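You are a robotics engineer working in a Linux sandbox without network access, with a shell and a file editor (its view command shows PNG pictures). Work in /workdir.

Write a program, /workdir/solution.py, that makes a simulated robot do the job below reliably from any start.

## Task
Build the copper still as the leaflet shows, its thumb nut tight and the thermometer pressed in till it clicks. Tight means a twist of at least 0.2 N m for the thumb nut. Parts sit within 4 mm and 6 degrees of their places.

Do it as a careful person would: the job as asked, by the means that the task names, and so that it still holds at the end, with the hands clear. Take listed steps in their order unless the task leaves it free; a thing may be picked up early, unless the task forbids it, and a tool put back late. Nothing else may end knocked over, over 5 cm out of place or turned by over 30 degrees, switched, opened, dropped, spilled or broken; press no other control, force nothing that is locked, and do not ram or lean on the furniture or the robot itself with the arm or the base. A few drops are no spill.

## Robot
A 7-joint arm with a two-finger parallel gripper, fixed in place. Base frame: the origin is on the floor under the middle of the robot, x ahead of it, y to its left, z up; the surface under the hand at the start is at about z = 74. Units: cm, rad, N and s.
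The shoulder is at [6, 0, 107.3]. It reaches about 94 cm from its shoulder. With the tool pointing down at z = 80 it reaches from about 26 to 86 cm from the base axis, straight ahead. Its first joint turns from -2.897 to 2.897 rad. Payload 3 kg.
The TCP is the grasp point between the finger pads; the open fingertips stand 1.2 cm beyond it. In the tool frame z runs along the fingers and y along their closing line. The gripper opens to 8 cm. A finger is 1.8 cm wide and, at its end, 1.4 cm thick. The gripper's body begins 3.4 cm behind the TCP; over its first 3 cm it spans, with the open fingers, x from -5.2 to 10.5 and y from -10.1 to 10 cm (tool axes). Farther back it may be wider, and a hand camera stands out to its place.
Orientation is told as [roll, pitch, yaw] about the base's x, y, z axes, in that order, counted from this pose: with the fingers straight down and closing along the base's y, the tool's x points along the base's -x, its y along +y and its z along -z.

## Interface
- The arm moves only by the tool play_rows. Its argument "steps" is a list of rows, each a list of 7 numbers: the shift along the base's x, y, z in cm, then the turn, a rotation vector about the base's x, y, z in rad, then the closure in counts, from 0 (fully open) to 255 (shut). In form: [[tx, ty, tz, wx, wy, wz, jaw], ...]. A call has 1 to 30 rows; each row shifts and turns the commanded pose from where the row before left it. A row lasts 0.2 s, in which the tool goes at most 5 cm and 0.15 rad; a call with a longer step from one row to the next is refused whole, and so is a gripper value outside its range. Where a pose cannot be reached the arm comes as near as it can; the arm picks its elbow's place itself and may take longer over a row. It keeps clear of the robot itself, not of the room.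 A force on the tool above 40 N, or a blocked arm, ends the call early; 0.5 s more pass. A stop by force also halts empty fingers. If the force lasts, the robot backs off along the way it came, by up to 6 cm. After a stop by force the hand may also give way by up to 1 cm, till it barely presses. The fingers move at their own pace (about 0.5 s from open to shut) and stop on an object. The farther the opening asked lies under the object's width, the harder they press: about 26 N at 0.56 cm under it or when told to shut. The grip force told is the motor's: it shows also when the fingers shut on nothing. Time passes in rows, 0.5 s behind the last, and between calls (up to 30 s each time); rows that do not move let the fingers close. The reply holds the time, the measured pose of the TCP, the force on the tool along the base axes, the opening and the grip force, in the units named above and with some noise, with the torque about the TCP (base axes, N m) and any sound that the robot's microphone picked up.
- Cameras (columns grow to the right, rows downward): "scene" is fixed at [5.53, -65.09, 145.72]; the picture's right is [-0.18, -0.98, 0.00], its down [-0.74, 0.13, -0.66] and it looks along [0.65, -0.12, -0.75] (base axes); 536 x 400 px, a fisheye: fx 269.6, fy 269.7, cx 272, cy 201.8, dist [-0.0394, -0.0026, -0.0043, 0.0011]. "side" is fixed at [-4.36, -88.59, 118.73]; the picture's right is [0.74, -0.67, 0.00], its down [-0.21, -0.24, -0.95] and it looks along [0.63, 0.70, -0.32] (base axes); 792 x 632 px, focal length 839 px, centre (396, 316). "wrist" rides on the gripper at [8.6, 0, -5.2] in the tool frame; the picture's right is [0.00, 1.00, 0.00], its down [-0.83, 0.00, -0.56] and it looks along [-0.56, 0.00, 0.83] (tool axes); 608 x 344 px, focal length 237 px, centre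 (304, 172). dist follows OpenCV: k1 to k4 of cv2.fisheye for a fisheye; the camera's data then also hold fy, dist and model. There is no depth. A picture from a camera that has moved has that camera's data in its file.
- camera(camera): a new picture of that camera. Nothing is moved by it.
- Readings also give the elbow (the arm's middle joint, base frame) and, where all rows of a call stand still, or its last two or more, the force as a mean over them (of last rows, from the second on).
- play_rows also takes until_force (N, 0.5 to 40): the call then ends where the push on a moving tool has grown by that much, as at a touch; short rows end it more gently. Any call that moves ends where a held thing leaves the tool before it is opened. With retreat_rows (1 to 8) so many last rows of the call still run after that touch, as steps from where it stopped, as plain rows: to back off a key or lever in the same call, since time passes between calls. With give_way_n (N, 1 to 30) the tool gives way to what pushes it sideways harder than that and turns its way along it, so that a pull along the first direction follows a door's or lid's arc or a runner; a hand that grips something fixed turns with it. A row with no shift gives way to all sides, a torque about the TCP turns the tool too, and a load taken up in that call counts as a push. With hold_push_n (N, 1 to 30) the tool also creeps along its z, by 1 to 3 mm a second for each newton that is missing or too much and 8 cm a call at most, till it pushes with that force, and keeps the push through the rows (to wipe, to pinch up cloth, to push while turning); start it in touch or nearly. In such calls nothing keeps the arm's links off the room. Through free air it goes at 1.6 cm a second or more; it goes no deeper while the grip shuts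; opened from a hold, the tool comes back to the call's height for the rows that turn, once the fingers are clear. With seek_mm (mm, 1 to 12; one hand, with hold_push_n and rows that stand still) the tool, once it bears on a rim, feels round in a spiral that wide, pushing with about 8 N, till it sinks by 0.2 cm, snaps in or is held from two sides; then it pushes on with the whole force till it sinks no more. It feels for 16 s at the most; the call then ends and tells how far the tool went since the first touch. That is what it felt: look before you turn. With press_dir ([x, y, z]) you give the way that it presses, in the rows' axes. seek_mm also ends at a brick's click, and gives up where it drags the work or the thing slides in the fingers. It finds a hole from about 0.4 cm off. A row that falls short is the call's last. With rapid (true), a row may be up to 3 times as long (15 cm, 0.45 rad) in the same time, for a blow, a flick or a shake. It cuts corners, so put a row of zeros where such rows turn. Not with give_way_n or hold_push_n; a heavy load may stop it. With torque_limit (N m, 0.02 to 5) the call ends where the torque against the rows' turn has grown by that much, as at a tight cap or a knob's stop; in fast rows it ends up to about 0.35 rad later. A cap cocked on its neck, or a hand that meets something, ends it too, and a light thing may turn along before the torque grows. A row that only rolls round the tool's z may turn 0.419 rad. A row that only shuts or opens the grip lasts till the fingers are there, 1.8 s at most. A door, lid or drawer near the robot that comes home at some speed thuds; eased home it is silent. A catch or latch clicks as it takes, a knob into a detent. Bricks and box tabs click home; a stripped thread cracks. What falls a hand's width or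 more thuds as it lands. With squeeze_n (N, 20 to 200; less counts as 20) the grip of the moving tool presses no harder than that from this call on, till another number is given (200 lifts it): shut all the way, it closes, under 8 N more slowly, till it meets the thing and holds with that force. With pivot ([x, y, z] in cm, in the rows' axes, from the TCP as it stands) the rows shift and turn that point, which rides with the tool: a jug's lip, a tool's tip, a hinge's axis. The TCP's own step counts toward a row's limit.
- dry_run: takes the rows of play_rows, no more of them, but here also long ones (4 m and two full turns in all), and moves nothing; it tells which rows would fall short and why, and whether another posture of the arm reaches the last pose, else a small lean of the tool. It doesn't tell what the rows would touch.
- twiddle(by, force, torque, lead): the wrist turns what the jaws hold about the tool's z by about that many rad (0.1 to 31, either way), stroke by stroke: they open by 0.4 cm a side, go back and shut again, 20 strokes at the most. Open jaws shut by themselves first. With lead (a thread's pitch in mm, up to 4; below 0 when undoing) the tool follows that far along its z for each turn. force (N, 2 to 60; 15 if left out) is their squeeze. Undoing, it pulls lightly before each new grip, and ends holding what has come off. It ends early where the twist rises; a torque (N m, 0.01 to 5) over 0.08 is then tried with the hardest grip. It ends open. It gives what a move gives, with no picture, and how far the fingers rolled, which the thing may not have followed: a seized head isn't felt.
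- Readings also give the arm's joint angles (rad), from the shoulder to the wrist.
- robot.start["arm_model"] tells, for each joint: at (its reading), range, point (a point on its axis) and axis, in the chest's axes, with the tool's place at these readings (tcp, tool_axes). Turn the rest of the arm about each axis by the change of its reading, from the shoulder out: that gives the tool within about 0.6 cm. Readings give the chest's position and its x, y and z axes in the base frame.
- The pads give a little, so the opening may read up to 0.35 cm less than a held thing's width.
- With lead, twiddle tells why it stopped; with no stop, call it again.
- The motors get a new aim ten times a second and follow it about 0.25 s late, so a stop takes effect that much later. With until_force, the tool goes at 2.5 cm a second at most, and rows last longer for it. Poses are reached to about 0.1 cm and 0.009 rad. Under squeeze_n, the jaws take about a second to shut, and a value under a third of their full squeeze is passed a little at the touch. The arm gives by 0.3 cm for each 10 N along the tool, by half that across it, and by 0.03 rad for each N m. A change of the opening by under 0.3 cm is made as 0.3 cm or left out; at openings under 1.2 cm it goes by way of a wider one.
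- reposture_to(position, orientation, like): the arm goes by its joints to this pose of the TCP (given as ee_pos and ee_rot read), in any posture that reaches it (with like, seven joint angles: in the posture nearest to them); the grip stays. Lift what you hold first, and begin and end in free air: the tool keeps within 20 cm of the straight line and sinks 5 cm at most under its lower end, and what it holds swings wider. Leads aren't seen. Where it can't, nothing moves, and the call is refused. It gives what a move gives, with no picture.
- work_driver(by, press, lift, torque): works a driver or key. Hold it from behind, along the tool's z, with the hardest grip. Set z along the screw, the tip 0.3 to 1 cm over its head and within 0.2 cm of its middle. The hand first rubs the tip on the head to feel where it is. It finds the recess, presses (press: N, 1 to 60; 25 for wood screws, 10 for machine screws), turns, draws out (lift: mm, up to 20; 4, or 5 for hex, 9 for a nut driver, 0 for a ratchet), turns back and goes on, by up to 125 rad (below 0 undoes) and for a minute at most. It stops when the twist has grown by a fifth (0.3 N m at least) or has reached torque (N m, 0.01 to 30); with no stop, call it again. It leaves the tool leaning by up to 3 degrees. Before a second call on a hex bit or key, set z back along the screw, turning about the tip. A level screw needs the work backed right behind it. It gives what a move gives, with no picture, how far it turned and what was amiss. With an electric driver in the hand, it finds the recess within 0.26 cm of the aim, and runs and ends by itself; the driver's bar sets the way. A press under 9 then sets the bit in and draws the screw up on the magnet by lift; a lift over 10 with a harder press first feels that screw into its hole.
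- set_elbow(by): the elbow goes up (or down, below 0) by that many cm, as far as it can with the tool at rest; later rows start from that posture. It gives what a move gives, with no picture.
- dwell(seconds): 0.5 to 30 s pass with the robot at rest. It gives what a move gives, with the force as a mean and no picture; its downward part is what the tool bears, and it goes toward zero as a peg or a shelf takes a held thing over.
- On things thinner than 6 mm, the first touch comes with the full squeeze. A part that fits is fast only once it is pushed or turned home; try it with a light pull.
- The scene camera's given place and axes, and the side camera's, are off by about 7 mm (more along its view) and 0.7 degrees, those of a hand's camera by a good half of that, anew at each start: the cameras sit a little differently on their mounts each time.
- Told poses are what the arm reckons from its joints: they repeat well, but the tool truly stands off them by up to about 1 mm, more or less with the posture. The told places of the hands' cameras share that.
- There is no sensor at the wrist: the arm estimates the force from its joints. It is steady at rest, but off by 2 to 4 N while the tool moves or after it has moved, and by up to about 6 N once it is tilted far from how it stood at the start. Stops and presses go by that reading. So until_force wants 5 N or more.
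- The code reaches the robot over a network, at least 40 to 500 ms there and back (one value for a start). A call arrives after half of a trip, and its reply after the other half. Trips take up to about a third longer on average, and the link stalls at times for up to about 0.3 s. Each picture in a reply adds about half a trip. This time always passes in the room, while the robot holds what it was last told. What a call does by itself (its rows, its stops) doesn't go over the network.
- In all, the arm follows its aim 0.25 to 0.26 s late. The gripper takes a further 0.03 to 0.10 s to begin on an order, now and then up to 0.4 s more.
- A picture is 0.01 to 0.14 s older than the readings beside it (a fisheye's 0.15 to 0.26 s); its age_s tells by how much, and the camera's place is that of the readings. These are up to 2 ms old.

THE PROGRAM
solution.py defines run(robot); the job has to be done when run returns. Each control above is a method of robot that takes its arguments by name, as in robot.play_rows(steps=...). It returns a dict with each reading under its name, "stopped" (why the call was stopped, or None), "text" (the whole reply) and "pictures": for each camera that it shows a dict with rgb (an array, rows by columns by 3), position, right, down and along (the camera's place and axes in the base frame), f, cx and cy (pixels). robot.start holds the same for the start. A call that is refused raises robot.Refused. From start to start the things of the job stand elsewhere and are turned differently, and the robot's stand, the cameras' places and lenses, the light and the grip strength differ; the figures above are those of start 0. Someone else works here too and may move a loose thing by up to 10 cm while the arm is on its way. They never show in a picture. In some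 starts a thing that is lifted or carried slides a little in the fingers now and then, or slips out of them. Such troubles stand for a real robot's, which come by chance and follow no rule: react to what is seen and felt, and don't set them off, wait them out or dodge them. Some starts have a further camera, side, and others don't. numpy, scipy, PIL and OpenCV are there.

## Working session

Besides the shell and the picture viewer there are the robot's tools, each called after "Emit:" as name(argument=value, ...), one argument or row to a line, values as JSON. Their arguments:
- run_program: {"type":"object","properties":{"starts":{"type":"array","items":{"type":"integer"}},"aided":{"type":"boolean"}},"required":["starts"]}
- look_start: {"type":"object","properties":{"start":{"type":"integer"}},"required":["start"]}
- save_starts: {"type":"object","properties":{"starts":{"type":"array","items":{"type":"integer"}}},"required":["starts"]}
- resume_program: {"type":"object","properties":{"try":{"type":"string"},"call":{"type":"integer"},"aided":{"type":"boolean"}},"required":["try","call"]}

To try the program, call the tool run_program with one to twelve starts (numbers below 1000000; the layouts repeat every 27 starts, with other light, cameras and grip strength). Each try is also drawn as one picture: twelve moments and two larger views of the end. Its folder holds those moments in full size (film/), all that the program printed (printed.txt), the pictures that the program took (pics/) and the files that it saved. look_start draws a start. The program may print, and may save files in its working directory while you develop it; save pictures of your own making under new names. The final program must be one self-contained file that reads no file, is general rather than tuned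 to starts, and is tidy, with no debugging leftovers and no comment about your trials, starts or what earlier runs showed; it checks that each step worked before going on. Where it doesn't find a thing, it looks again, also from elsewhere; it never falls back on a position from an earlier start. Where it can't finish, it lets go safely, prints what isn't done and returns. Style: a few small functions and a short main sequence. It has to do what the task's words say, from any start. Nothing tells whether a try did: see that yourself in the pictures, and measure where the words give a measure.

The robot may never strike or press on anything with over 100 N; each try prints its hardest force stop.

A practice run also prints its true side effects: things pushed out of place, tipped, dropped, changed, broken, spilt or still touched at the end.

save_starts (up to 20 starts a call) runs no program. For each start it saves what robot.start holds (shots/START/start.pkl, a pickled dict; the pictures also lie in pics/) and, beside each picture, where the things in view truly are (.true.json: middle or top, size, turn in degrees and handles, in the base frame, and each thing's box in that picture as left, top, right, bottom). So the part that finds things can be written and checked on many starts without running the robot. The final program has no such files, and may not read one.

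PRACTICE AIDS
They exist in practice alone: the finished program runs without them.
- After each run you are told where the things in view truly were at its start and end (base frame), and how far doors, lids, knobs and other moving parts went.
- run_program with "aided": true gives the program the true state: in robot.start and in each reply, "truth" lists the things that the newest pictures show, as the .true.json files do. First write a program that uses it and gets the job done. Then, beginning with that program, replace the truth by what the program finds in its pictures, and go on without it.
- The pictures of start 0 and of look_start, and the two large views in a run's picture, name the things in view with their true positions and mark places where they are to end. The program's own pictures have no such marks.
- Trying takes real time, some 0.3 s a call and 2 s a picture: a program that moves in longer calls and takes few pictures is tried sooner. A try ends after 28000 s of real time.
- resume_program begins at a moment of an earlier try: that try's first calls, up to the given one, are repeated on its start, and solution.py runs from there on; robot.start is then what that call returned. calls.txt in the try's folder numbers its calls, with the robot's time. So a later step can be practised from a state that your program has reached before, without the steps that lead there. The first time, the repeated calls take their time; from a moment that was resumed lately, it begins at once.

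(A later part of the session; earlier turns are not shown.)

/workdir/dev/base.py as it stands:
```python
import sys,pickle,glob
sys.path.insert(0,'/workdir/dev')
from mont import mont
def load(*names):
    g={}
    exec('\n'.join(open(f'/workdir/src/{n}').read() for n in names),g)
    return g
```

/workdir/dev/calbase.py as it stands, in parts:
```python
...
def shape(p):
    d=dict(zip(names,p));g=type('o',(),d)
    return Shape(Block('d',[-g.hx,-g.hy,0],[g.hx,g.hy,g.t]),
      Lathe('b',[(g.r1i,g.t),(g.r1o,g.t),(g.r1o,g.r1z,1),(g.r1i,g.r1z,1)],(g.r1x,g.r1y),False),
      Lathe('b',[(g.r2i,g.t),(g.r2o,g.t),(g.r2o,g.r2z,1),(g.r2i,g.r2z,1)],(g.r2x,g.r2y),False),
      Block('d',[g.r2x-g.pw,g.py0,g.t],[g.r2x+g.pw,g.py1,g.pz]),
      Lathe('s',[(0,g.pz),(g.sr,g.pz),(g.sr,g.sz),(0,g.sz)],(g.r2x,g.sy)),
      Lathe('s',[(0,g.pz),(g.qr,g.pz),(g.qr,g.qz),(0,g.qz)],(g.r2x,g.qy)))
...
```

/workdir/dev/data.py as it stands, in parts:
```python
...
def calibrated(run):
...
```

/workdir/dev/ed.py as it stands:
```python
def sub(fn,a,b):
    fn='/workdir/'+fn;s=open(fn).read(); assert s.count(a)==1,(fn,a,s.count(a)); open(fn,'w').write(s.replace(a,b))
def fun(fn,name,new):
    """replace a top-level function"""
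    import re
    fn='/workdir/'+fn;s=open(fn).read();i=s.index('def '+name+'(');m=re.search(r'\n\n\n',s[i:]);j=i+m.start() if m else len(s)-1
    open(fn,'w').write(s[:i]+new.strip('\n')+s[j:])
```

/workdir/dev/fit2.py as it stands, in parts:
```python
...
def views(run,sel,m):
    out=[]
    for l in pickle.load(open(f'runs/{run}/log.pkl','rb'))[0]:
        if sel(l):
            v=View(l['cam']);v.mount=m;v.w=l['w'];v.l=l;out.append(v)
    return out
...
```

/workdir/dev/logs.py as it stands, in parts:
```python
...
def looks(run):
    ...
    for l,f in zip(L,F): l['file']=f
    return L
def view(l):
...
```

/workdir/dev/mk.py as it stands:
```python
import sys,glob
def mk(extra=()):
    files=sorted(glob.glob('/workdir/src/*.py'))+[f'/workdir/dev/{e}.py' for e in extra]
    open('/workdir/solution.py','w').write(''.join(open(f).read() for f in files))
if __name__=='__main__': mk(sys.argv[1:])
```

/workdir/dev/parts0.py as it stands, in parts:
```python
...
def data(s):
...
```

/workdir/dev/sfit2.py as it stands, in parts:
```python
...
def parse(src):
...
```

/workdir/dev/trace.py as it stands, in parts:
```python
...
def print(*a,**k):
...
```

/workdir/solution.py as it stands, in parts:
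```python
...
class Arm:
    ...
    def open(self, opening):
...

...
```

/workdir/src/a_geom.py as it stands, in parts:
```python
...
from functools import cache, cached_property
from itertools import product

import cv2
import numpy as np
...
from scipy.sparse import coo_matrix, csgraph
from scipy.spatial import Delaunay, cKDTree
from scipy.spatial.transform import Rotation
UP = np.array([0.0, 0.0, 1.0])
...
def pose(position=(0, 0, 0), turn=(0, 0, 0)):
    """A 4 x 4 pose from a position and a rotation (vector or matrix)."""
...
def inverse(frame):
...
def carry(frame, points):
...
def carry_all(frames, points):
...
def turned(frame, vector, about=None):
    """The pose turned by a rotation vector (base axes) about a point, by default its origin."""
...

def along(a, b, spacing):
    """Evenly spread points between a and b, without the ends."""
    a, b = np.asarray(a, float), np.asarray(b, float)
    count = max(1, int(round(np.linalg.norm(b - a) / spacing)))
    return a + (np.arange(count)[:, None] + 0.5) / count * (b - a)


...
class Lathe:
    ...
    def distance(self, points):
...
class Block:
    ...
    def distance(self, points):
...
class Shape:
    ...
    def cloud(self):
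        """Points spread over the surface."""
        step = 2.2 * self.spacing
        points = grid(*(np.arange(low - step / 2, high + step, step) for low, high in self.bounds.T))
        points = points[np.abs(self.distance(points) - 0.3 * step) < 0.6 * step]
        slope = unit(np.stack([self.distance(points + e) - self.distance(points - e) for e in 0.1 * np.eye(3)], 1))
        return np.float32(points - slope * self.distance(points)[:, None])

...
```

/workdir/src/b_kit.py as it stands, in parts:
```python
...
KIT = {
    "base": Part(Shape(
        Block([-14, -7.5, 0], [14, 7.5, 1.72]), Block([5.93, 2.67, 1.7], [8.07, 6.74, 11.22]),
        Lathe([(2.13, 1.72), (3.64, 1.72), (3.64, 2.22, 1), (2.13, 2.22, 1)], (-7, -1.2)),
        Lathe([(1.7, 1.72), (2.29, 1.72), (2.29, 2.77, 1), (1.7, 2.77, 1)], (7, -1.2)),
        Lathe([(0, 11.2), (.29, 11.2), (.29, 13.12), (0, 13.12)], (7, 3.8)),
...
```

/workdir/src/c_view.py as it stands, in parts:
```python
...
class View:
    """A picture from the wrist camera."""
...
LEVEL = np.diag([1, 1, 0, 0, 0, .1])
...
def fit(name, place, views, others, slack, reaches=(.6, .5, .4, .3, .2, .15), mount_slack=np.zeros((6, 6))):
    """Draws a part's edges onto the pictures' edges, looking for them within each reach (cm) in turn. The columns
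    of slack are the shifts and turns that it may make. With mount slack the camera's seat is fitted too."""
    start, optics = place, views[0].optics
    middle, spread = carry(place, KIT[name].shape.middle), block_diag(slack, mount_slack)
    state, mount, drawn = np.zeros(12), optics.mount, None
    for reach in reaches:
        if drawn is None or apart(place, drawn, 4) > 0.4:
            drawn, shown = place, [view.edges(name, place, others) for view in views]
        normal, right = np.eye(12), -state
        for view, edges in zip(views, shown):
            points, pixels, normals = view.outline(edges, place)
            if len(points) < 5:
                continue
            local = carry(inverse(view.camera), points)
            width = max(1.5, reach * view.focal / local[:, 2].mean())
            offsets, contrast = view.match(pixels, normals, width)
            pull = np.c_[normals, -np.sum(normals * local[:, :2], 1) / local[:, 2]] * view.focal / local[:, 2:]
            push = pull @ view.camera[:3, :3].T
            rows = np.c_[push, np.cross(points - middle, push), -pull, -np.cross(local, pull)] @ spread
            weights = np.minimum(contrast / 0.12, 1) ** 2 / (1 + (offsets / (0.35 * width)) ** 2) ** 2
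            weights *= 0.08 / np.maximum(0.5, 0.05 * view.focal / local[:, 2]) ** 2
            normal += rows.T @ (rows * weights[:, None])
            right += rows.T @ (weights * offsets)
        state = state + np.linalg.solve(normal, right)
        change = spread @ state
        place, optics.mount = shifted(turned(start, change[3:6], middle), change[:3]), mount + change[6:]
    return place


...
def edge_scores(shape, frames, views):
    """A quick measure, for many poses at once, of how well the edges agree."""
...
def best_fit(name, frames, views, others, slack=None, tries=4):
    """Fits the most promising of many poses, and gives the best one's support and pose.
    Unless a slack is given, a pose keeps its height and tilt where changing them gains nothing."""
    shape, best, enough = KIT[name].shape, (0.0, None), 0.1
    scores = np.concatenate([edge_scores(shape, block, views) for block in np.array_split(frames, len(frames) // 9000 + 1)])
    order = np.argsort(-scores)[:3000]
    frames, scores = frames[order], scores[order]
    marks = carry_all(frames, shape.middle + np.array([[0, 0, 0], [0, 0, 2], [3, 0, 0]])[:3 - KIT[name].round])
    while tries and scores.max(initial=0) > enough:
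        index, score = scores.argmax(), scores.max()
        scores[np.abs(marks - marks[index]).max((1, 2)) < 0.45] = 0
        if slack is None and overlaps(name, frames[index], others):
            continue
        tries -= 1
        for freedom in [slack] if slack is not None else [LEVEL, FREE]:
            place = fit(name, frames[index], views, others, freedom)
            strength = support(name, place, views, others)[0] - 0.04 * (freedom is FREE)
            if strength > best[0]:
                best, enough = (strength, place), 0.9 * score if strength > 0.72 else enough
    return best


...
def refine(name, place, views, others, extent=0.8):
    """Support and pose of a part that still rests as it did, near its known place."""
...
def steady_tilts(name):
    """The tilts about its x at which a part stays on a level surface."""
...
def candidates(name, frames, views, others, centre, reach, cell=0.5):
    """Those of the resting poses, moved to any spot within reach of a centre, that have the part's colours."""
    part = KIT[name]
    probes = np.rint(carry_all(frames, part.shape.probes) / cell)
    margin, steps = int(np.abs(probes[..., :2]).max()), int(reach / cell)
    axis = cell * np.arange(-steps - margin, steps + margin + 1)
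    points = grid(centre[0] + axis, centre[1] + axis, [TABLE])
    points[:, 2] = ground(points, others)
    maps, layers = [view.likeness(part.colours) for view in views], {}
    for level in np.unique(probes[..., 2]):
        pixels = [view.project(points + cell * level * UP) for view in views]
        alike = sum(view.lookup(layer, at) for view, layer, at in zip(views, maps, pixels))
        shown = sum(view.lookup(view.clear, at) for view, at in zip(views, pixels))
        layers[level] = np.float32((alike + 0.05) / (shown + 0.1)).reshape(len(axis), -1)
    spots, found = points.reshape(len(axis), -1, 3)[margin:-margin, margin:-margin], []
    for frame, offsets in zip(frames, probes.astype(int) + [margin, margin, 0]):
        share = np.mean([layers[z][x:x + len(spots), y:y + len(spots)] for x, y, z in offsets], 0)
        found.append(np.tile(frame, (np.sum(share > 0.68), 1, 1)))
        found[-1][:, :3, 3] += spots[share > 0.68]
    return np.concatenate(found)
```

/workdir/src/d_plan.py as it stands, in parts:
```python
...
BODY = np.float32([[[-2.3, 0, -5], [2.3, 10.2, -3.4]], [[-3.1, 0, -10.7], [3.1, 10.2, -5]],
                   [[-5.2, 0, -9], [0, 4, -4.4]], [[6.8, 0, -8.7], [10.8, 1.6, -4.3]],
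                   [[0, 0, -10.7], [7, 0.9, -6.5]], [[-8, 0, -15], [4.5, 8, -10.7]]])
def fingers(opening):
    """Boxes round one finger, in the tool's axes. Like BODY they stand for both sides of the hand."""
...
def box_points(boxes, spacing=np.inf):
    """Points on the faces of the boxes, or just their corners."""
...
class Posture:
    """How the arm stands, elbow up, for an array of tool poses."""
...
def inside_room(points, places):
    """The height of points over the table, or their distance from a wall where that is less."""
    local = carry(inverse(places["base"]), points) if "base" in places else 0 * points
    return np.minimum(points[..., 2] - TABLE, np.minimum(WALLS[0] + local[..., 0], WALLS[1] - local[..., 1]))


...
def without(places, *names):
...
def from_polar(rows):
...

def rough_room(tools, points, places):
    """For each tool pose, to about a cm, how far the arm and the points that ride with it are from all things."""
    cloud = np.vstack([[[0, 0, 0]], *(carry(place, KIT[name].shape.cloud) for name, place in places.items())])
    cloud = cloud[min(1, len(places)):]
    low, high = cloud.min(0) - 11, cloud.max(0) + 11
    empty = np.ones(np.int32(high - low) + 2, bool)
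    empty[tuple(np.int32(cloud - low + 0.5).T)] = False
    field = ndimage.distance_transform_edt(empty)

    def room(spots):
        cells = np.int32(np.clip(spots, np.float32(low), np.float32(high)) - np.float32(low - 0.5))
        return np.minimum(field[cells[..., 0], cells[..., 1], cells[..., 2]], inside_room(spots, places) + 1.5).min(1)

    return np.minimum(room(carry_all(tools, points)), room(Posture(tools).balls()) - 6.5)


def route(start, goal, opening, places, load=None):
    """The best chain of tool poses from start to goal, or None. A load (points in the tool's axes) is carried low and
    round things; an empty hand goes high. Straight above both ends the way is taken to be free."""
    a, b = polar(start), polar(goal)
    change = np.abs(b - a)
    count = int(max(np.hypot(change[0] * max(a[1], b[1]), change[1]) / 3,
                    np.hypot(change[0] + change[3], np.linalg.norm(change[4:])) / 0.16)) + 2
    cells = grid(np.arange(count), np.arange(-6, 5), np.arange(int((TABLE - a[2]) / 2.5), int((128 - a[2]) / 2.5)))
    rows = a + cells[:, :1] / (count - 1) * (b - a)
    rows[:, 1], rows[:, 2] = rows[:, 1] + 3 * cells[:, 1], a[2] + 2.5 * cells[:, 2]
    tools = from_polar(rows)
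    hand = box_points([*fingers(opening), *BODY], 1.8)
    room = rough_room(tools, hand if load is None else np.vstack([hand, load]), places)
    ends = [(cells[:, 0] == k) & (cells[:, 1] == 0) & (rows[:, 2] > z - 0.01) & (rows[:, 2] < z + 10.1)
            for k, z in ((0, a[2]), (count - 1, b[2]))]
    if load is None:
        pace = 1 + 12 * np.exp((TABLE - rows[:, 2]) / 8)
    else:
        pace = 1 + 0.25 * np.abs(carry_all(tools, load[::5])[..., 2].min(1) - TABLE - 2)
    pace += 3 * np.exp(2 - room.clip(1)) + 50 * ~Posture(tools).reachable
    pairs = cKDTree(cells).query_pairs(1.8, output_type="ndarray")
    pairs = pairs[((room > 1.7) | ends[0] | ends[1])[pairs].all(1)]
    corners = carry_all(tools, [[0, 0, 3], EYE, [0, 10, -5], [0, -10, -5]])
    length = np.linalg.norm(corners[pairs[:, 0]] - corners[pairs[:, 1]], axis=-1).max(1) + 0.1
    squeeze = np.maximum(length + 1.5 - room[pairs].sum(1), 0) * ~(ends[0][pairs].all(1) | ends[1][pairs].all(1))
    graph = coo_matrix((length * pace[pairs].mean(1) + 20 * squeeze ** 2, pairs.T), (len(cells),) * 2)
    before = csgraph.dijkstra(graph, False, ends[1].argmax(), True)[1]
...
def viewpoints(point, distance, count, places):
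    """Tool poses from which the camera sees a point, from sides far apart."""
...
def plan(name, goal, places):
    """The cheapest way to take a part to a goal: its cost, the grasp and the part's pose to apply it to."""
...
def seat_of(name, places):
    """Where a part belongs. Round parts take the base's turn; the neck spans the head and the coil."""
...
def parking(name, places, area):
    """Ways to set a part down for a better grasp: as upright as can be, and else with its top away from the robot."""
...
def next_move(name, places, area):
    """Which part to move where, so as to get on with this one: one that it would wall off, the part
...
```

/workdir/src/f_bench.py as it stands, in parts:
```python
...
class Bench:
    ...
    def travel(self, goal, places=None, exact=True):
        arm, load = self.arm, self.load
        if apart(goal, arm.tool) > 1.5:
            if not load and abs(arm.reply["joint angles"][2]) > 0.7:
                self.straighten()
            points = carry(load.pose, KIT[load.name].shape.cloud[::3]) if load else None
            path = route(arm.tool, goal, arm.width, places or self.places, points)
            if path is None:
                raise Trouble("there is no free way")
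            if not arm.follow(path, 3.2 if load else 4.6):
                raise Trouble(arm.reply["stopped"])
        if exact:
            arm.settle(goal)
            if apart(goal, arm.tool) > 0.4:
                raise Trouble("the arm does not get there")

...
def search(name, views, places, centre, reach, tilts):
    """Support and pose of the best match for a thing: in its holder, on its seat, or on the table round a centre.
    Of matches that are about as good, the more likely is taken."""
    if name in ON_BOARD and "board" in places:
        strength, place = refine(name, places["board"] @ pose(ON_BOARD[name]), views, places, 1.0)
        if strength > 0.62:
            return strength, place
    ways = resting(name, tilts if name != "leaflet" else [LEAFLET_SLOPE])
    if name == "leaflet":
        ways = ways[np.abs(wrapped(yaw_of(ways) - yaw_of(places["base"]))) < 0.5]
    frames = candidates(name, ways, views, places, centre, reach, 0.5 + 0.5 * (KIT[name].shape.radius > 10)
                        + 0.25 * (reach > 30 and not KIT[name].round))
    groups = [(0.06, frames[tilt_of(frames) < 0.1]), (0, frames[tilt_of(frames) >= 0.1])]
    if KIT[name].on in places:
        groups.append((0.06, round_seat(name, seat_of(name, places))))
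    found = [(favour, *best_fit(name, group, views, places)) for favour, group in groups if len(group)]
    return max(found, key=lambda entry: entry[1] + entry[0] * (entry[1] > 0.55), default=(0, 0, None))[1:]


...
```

View /tmp/m.png

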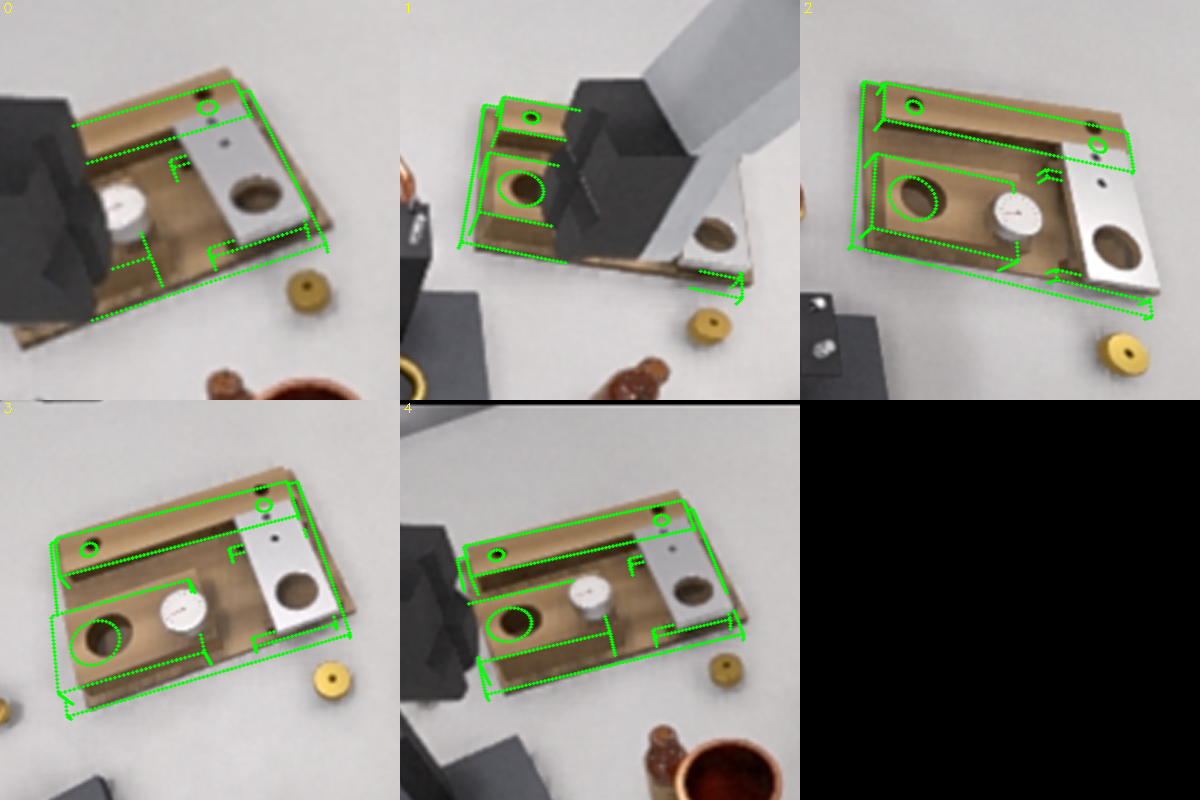

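```bash
cd /workdir && python - <<'EOF'
import sys;sys.path.insert(0,'/workdir/dev')
from ed import *
sub('src/f_bench.py','0.5 + 0.5 * (KIT[name].shape.radius > 10)\n                        + 0.25 * (reach > 30 and not KIT[name].round))','0.5 if KIT[name].round else 1.0)')
sub('src/f_bench.py','''    return max(found, key=lambda entry: entry[1] + entry[0] * (entry[1] > 0.55), default=(0, 0, None))[1:]
''','''    best = max(found, key=lambda entry: entry[1] + entry[0] * (entry[1] > 0.55), default=(0, 0, None))[1:]
    if best[0] and not KIT[name].round:
        best = max(best, refine(name, levelled(name, best[1]), views, places, 1.6), key=lambda entry: entry[0])
    return best
''')
sub('src/f_bench.py','levelled(name, best[1])','best[1]')
sub('src/f_bench.py','''    found = [(favour, *best_fit(name, group, views, places)) for favour, group in groups if len(group)]
''','''    slack = None if KIT[name].on else LEVEL
    found = [(favour, *best_fit(name, group, views, places, slack)) for favour, group in groups if len(group)]
''')
EOF
cat > dev/t_stock.py <<'EOF'
import sys,resource;sys.path.insert(0,'/workdir/dev')
from logs import *
import data
rss=lambda:resource.getrusage(0).ru_maxrss//1024
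def stock(tag,V,B,T):
    P={'base':B};out=[];t0=time.time()
    for name in sorted(without(KIT, "base"), key=lambda name: -len(KIT[name].shape.cloud)):
        s,p=search(name,V,P,carry(B,[0,5,0]),62,[0])
        if s>.5:P[name]=p
        e=np.abs(carry(p,KIT[name].shape.middle)-T[name]['centre']).max() if name in T and p is not None else 0
        if s<.72 or e>.3: out.append('%s %.2f e%.1f'%(name,s,e))
    print(tag,'%.0fs'%(time.time()-t0),rss(),out,flush=True)
for run in sys.argv[1:]:
    if run.startswith('014'):
        V0,P,O,F=data.calibrated(run);T={}
        for v in V0:
            if v.tag[0] in('survey','first'): T.update(v.l['truth'])
        V=[View(v.l['cam'],v.tool,v.opening,O) for v in V0 if v.tag[0]=='survey'][:6];del V0
        stock(run,V,F,T)
    else:
        L=looks(run);V=[];T={}
        k=[i for i,l in enumerate(L) if l['by'][0]=='line_up'][0]
        for l in L[:k]:
            T.update(l['truth'])
            if l['by'][0]=='survey': l['mount']=L[k]['mount'];V.append(view(l))
        stock(run,V,L[k]['places']['base'],T)
EOF
export OMP_NUM_THREADS=1 OPENBLAS_NUM_THREADS=1; (python dev/t_stock.py 017_start{1,4,7,13} 014_start{0,2,8,9} > /tmp/o1 2>&1 &  python dev/t_stock.py 014_start{12,14,16,19,21,24} >/tmp/o2 2>&1; wait); cat /tmp/o1 /tmp/o2
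```

```text
017_start1 19s 173 ['board 0.63 e0.4', 'stove 0.68 e0.2', 'bracket 0.80 e0.4', 'burner 0.69 e0.2', 'thermometer 0.86 e0.4']
017_start4 31s 196 ['board 0.68 e0.3', 'bracket 0.87 e0.3', 'thermometer 0.86 e0.3']
017_start7 16s 196 ['board 0.68 e0.3', 'bracket 0.79 e0.3', 'burner 0.69 e0.2', 'thermometer 0.86 e0.3']
017_start13 16s 196 ['board 0.63 e0.3', 'bracket 0.76 e0.3', 'burner 0.72 e0.2', 'thermometer 0.81 e0.3']
014_start0 16s 204 ['board 0.68 e0.3', 'bracket 0.70 e0.3', 'burner 0.71 e0.2', 'thermometer 0.80 e0.3']
014_start2 17s 312 ['board 0.66 e0.3', 'bracket 0.79 e0.3', 'burner 0.71 e0.2', 'thermometer 0.81 e0.3']
014_start8 18s 312 ['board 0.64 e0.4', 'head 0.84 e0.4', 'bracket 0.73 e0.3', 'burner 0.69 e0.2', 'thermometer 0.70 e0.3']
014_start9 18s 312 ['board 0.73 e0.3', 'bracket 0.87 e0.3', 'neck 0.72 e0.0', 'thermometer 0.83 e0.3']
014_start12 18s 266 ['board 0.67 e0.4', 'bracket 0.79 e0.3', 'burner 0.70 e0.2', 'thermometer 0.84 e0.3']
014_start14 15s 266 ['board 0.65 e0.3', 'bracket 0.79 e0.3', 'thermometer 0.79 e0.3']
014_start16 15s 303 ['board 0.66 e0.3', 'bracket 0.79 e0.3', 'thermometer 0.83 e0.3']
014_start19 15s 303 ['board 0.71 e0.3', 'bracket 0.78 e0.3', 'burner 0.71 e0.2', 'thermometer 0.82 e0.3']
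014_start21 16s 303 ['board 0.68 e0.4', 'bracket 0.86 e0.5', 'neck 0.68 e0.1', 'thermometer 0.82 e0.3']
014_start24 18s 307 ['board 0.68 e0.3', 'bracket 0.87 e0.3', 'burner 0.68 e0.2', 'thermometer 0.84 e0.3']
```

```bash
cd /workdir && python - <<'EOF'
import sys;sys.path.insert(0,'/workdir/dev')
from ed import *
sub('src/a_geom.py','return np.float32(points - slope * self.distance(points)[:, None])','return np.float32(np.clip(points - slope * self.distance(points)[:, None], *self.bounds))')
EOF
export OMP_NUM_THREADS=1 OPENBLAS_NUM_THREADS=1; (python dev/t_stock.py 017_start{1,4,7,13} > /tmp/o1 2>&1 &  python dev/t_stock.py 014_start{8,12,21} >/tmp/o2 2>&1; wait); cat /tmp/o1 /tmp/o2
cat > /tmp/b.py <<'EOF'
import sys,resource,tracemalloc;sys.path.insert(0,'/workdir/dev')
from logs import *
L=looks('017_start4');P=L[-1]['places'];P['thermometer']=pose([70.5,-23.6,76.2])
area=Delaunay([p[:2,3] for p in L[16]['places'].values()])
tracemalloc.start()
def T(tag,f):
    tracemalloc.reset_peak();t=time.time();r=f();print(tag,'%.1fs'%(time.time()-t),tracemalloc.get_traced_memory()[1]>>20,'MB');return r
for n in ('bracket','nut','jacket'):
    r=T(n,lambda:next_move(n,P,area));P[n]=seat_of(n,P)
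a,b=from_polar([[-.7,70,85,0,0,0],[.7,50,90,2,0,0]])
T('route',lambda:route(a,b,8,P))
T('route',lambda:route(a,b,8,P,np.float32(KIT['pot'].shape.cloud[::3])))
T('view',lambda:viewpoints(np.array([50,10,90.]),12,2,P))
T('park',lambda:plan('coil',parking('coil',P,area),P))
V=[view(l) for l in L[2:8]]
T('search',lambda:search('bracket',V,without(P,'bracket','board'),np.array([60,-20,74]),24,steady_tilts('bracket')))
T('search',lambda:search('bracket',V,without(P,'bracket','board'),np.array([60,0,74]),62,steady_tilts('bracket')))
T('search',lambda:search('seal',V,without(P,'seal'),np.array([60,0,74]),62,np.radians(np.arange(0,181,15))))
EOF
python /tmp/b.py
```

```text
017_start1 27s 174 ['board 0.67 e0.2', 'stove 0.68 e0.2', 'neck 0.67 e0.2', 'burner 0.69 e0.2']
017_start4 42s 198 ['board 0.71 e0.2']
017_start7 18s 198 ['board 0.71 e0.2', 'burner 0.69 e0.2']
017_start13 20s 198 ['board 0.70 e0.1', 'burner 0.72 e0.2']
014_start8 25s 268 ['board 0.43 e0.1', 'head 0.85 e0.4', 'bracket 0.45 e2.0', 'burner 0.69 e0.2', 'thermometer 0.76 e8.0']
014_start12 22s 296 ['board 0.70 e0.1', 'burner 0.70 e0.2']
014_start21 19s 296 ['neck 0.67 e0.0']
bracket 105.5s 4 MB
nut 1.6s 5 MB
jacket 0.6s 4 MB
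route 1.0s 670 MB
route 1.0s 1028 MB
view 0.2s 5 MB
park 0.4s 11 MB
search 9.4s 49 MB
search 15.0s 132 MB
search 65.8s 865 MB
```

```bash
cd /workdir && python - <<'EOF'
import sys;sys.path.insert(0,'/workdir/dev')
from ed import *
sub('src/a_geom.py','''def along(a''','''def in_blocks(function, array, size):
    """Applies a function to a long array piece by piece, to spare memory."""
    return np.concatenate([function(block) for block in np.array_split(array, len(array) // size + 1)])


def thinned(points, spacing):
    return points[np.unique(np.rint(points / spacing), axis=0, return_index=True)[1]]


def along(a''')
sub('src/c_view.py','''    scores = np.concatenate([edge_scores(shape, block, views) for block in np.array_split(frames, len(frames) // 9000 + 1)])
''','''    scores = in_blocks(lambda block: edge_scores(shape, block, views), frames, 9000)
''')
sub('src/c_view.py','max((1, 2)) < 0.45] = 0','max((1, 2)) < max(0.45, 0.12 * shape.radius)] = 0')
sub('src/c_view.py','''        found.append(np.tile(frame, (np.sum(share > 0.68), 1, 1)))
        found[-1][:, :3, 3] += spots[share > 0.68]
''','''        block = np.tile(np.float32(frame), (np.sum(share > 0.68), 1, 1))
        block[:, :3, 3] += spots[share > 0.68]
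        found.append(block if len(block) < 1000 else block[np.argsort(edge_scores(part.shape, block, views))[-500:]])
''')
sub('src/c_view.py','''    start, optics = place, views[0].optics
''','''    start, optics = np.float64(place), views[0].optics
''')
sub('src/f_bench.py','''        best = max(best, refine(name, best[1], views, places, 1.6), key=lambda entry: entry[0])
''','''        flipped = turned(best[1], np.pi * UP, carry(best[1], KIT[name].shape.middle))
        best = max(best, *(refine(name, way, views, places, 1.6) for way in (best[1], flipped)), key=itemgetter(0))
''')
sub('src/a_geom.py','from itertools import product\n','from itertools import product\nfrom operator import itemgetter\n')
fun('src/d_plan.py','rough_room','''
def rough_room(tools, points, places):
    """For each tool pose, to about a cm, how far the arm and the points that ride with it are from all things."""
    cloud = np.vstack([carry(place, KIT[name].shape.cloud) for name, place in places.items()])
    low, high = np.float32([cloud.min(0) - 11, cloud.max(0) + 11])
    empty = np.ones(np.int32(high - low) + 2, bool)
    empty[tuple(np.int32(cloud - low + 0.5).T)] = False
    field, corners = np.float32(ndimage.distance_transform_edt(empty)), points[ConvexHull(points).vertices]

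    def room(spots, outermost):
        cells = np.int32(np.clip(spots, low, high) - (low - 0.5))
        return np.minimum(field[cells[..., 0], cells[..., 1], cells[..., 2]].min(1),
                          inside_room(outermost, places).min(1) + 0.8)

    balls = Posture(tools).balls()
    hand = in_blocks(lambda block: room(carry_all(block, points), carry_all(block, corners)), tools, 300)
    return np.minimum(hand, room(balls, balls) - 6.5)
''')
sub('src/a_geom.py','import Delaunay, cKDTree','import ConvexHull, Delaunay, cKDTree')
sub('src/d_plan.py','''    hand = box_points([*fingers(opening), *BODY], 1.8)
''','''    hand = np.vstack([box_points(fingers(opening), 1.8), box_points(BODY), thinned(box_points(BODY, 2), 2)])
''')
sub('src/d_plan.py','carry_all(tools, load[::5])','carry_all(tools, thinned(load, 2.5))')
sub('src/f_bench.py','KIT[load.name].shape.cloud[::3])','thinned(KIT[load.name].shape.cloud, 1))')
sub('src/d_plan.py','int((128 - a[2]) / 2.5)))','max(int((128 - a[2]) / 2.5), 1)))')
sub('src/d_plan.py','''    local = carry(inverse(places["base"]), points) if "base" in places else 0 * points
''','''    local = carry(inverse(places["base"]), points)
''')
EOF
export OMP_NUM_THREADS=1 OPENBLAS_NUM_THREADS=1; (python dev/t_stock.py 017_start{1,13} 014_start{8,12,21,2,0,9} >/tmp/o2 2>&1 & sed -i "s/^tracemalloc.start()/t=time.time();[grasps(n) for n in STEPS];print('grasps',time.time()-t);tracemalloc.start()/" /tmp/b.py; python /tmp/b.py; wait); cat /tmp/o2
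```

```text
grasps 2.096245765686035
017_start1 27s 166 ['board 0.67 e0.2', 'stove 0.68 e0.2', 'burner 0.69 e0.2']
017_start13 20s 171 ['board 0.70 e0.1', 'burner 0.72 e0.2']
014_start8 19s 303 ['board 0.70 e0.2', 'head 0.82 e0.3', 'burner 0.69 e0.2']
014_start12 19s 305 ['board 0.70 e0.1', 'burner 0.70 e0.2']
014_start21 19s 305 []
014_start2 18s 314 ['board 0.72 e0.1', 'burner 0.71 e0.2']
014_start0 16s 314 ['burner 0.71 e0.2']
014_start9 16s 314 ['stove 0.60 e0.3']Traceback (most recent call last):
  File "/tmp/b.py", line 9, in <module>
    r=T(n,lambda:next_move(n,P,area));P[n]=seat_of(n,P)
  File "/tmp/b.py", line 7, in T
    tracemalloc.reset_peak();t=time.time();r=f();print(tag,'%.1fs'%(time.time()-t),tracemalloc.get_traced_memory()[1]>>20,'MB');return r
                                             ~^^
  File "/tmp/b.py", line 9, in <lambda>
    r=T(n,lambda:next_move(n,P,area));P[n]=seat_of(n,P)
                 ~~~~~~~~~^^^^^^^^^^
  File "<string>", line 1012, in next_move
  File "<string>", line 1002, in handy
  File "<string>", line 1002, in <genexpr>
  File "<string>", line 783, in burden
  File "<string>", line 760, in gaps
  File "<string>", line 751, in inside_room
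KeyError: 'base'
```

```bash
cd /workdir && python - <<'EOF'
import sys;sys.path.insert(0,'/workdir/dev')
from ed import *
sub('src/d_plan.py','''    local = carry(inverse(places["base"]), points)
''','''    local = carry(inverse(places["base"]), points) if "base" in places else 0 * points
''')
EOF
export OMP_NUM_THREADS=1 OPENBLAS_NUM_THREADS=1; python /tmp/b.py
```

```text
grasps 1.83070707321167
bracket 78.3s 3 MB
nut 1.4s 4 MB
jacket 0.5s 3 MB
route 0.2s 24 MB
route 0.4s 24 MB
view 0.2s 4 MB
park 0.3s 10 MB
search 7.1s 48 MB
search 15.4s 46 MB
search 63.8s 55 MB
```

```bash
cd /workdir && rm -rf runs/021_* && python dev/mk.py truth trace; python -c "import ast;ast.parse(open('/workdir/solution.py').read())"; df -h /workdir | tail -1
```

```text
/dev/vda        252G  2.9G   79G   4% /
```

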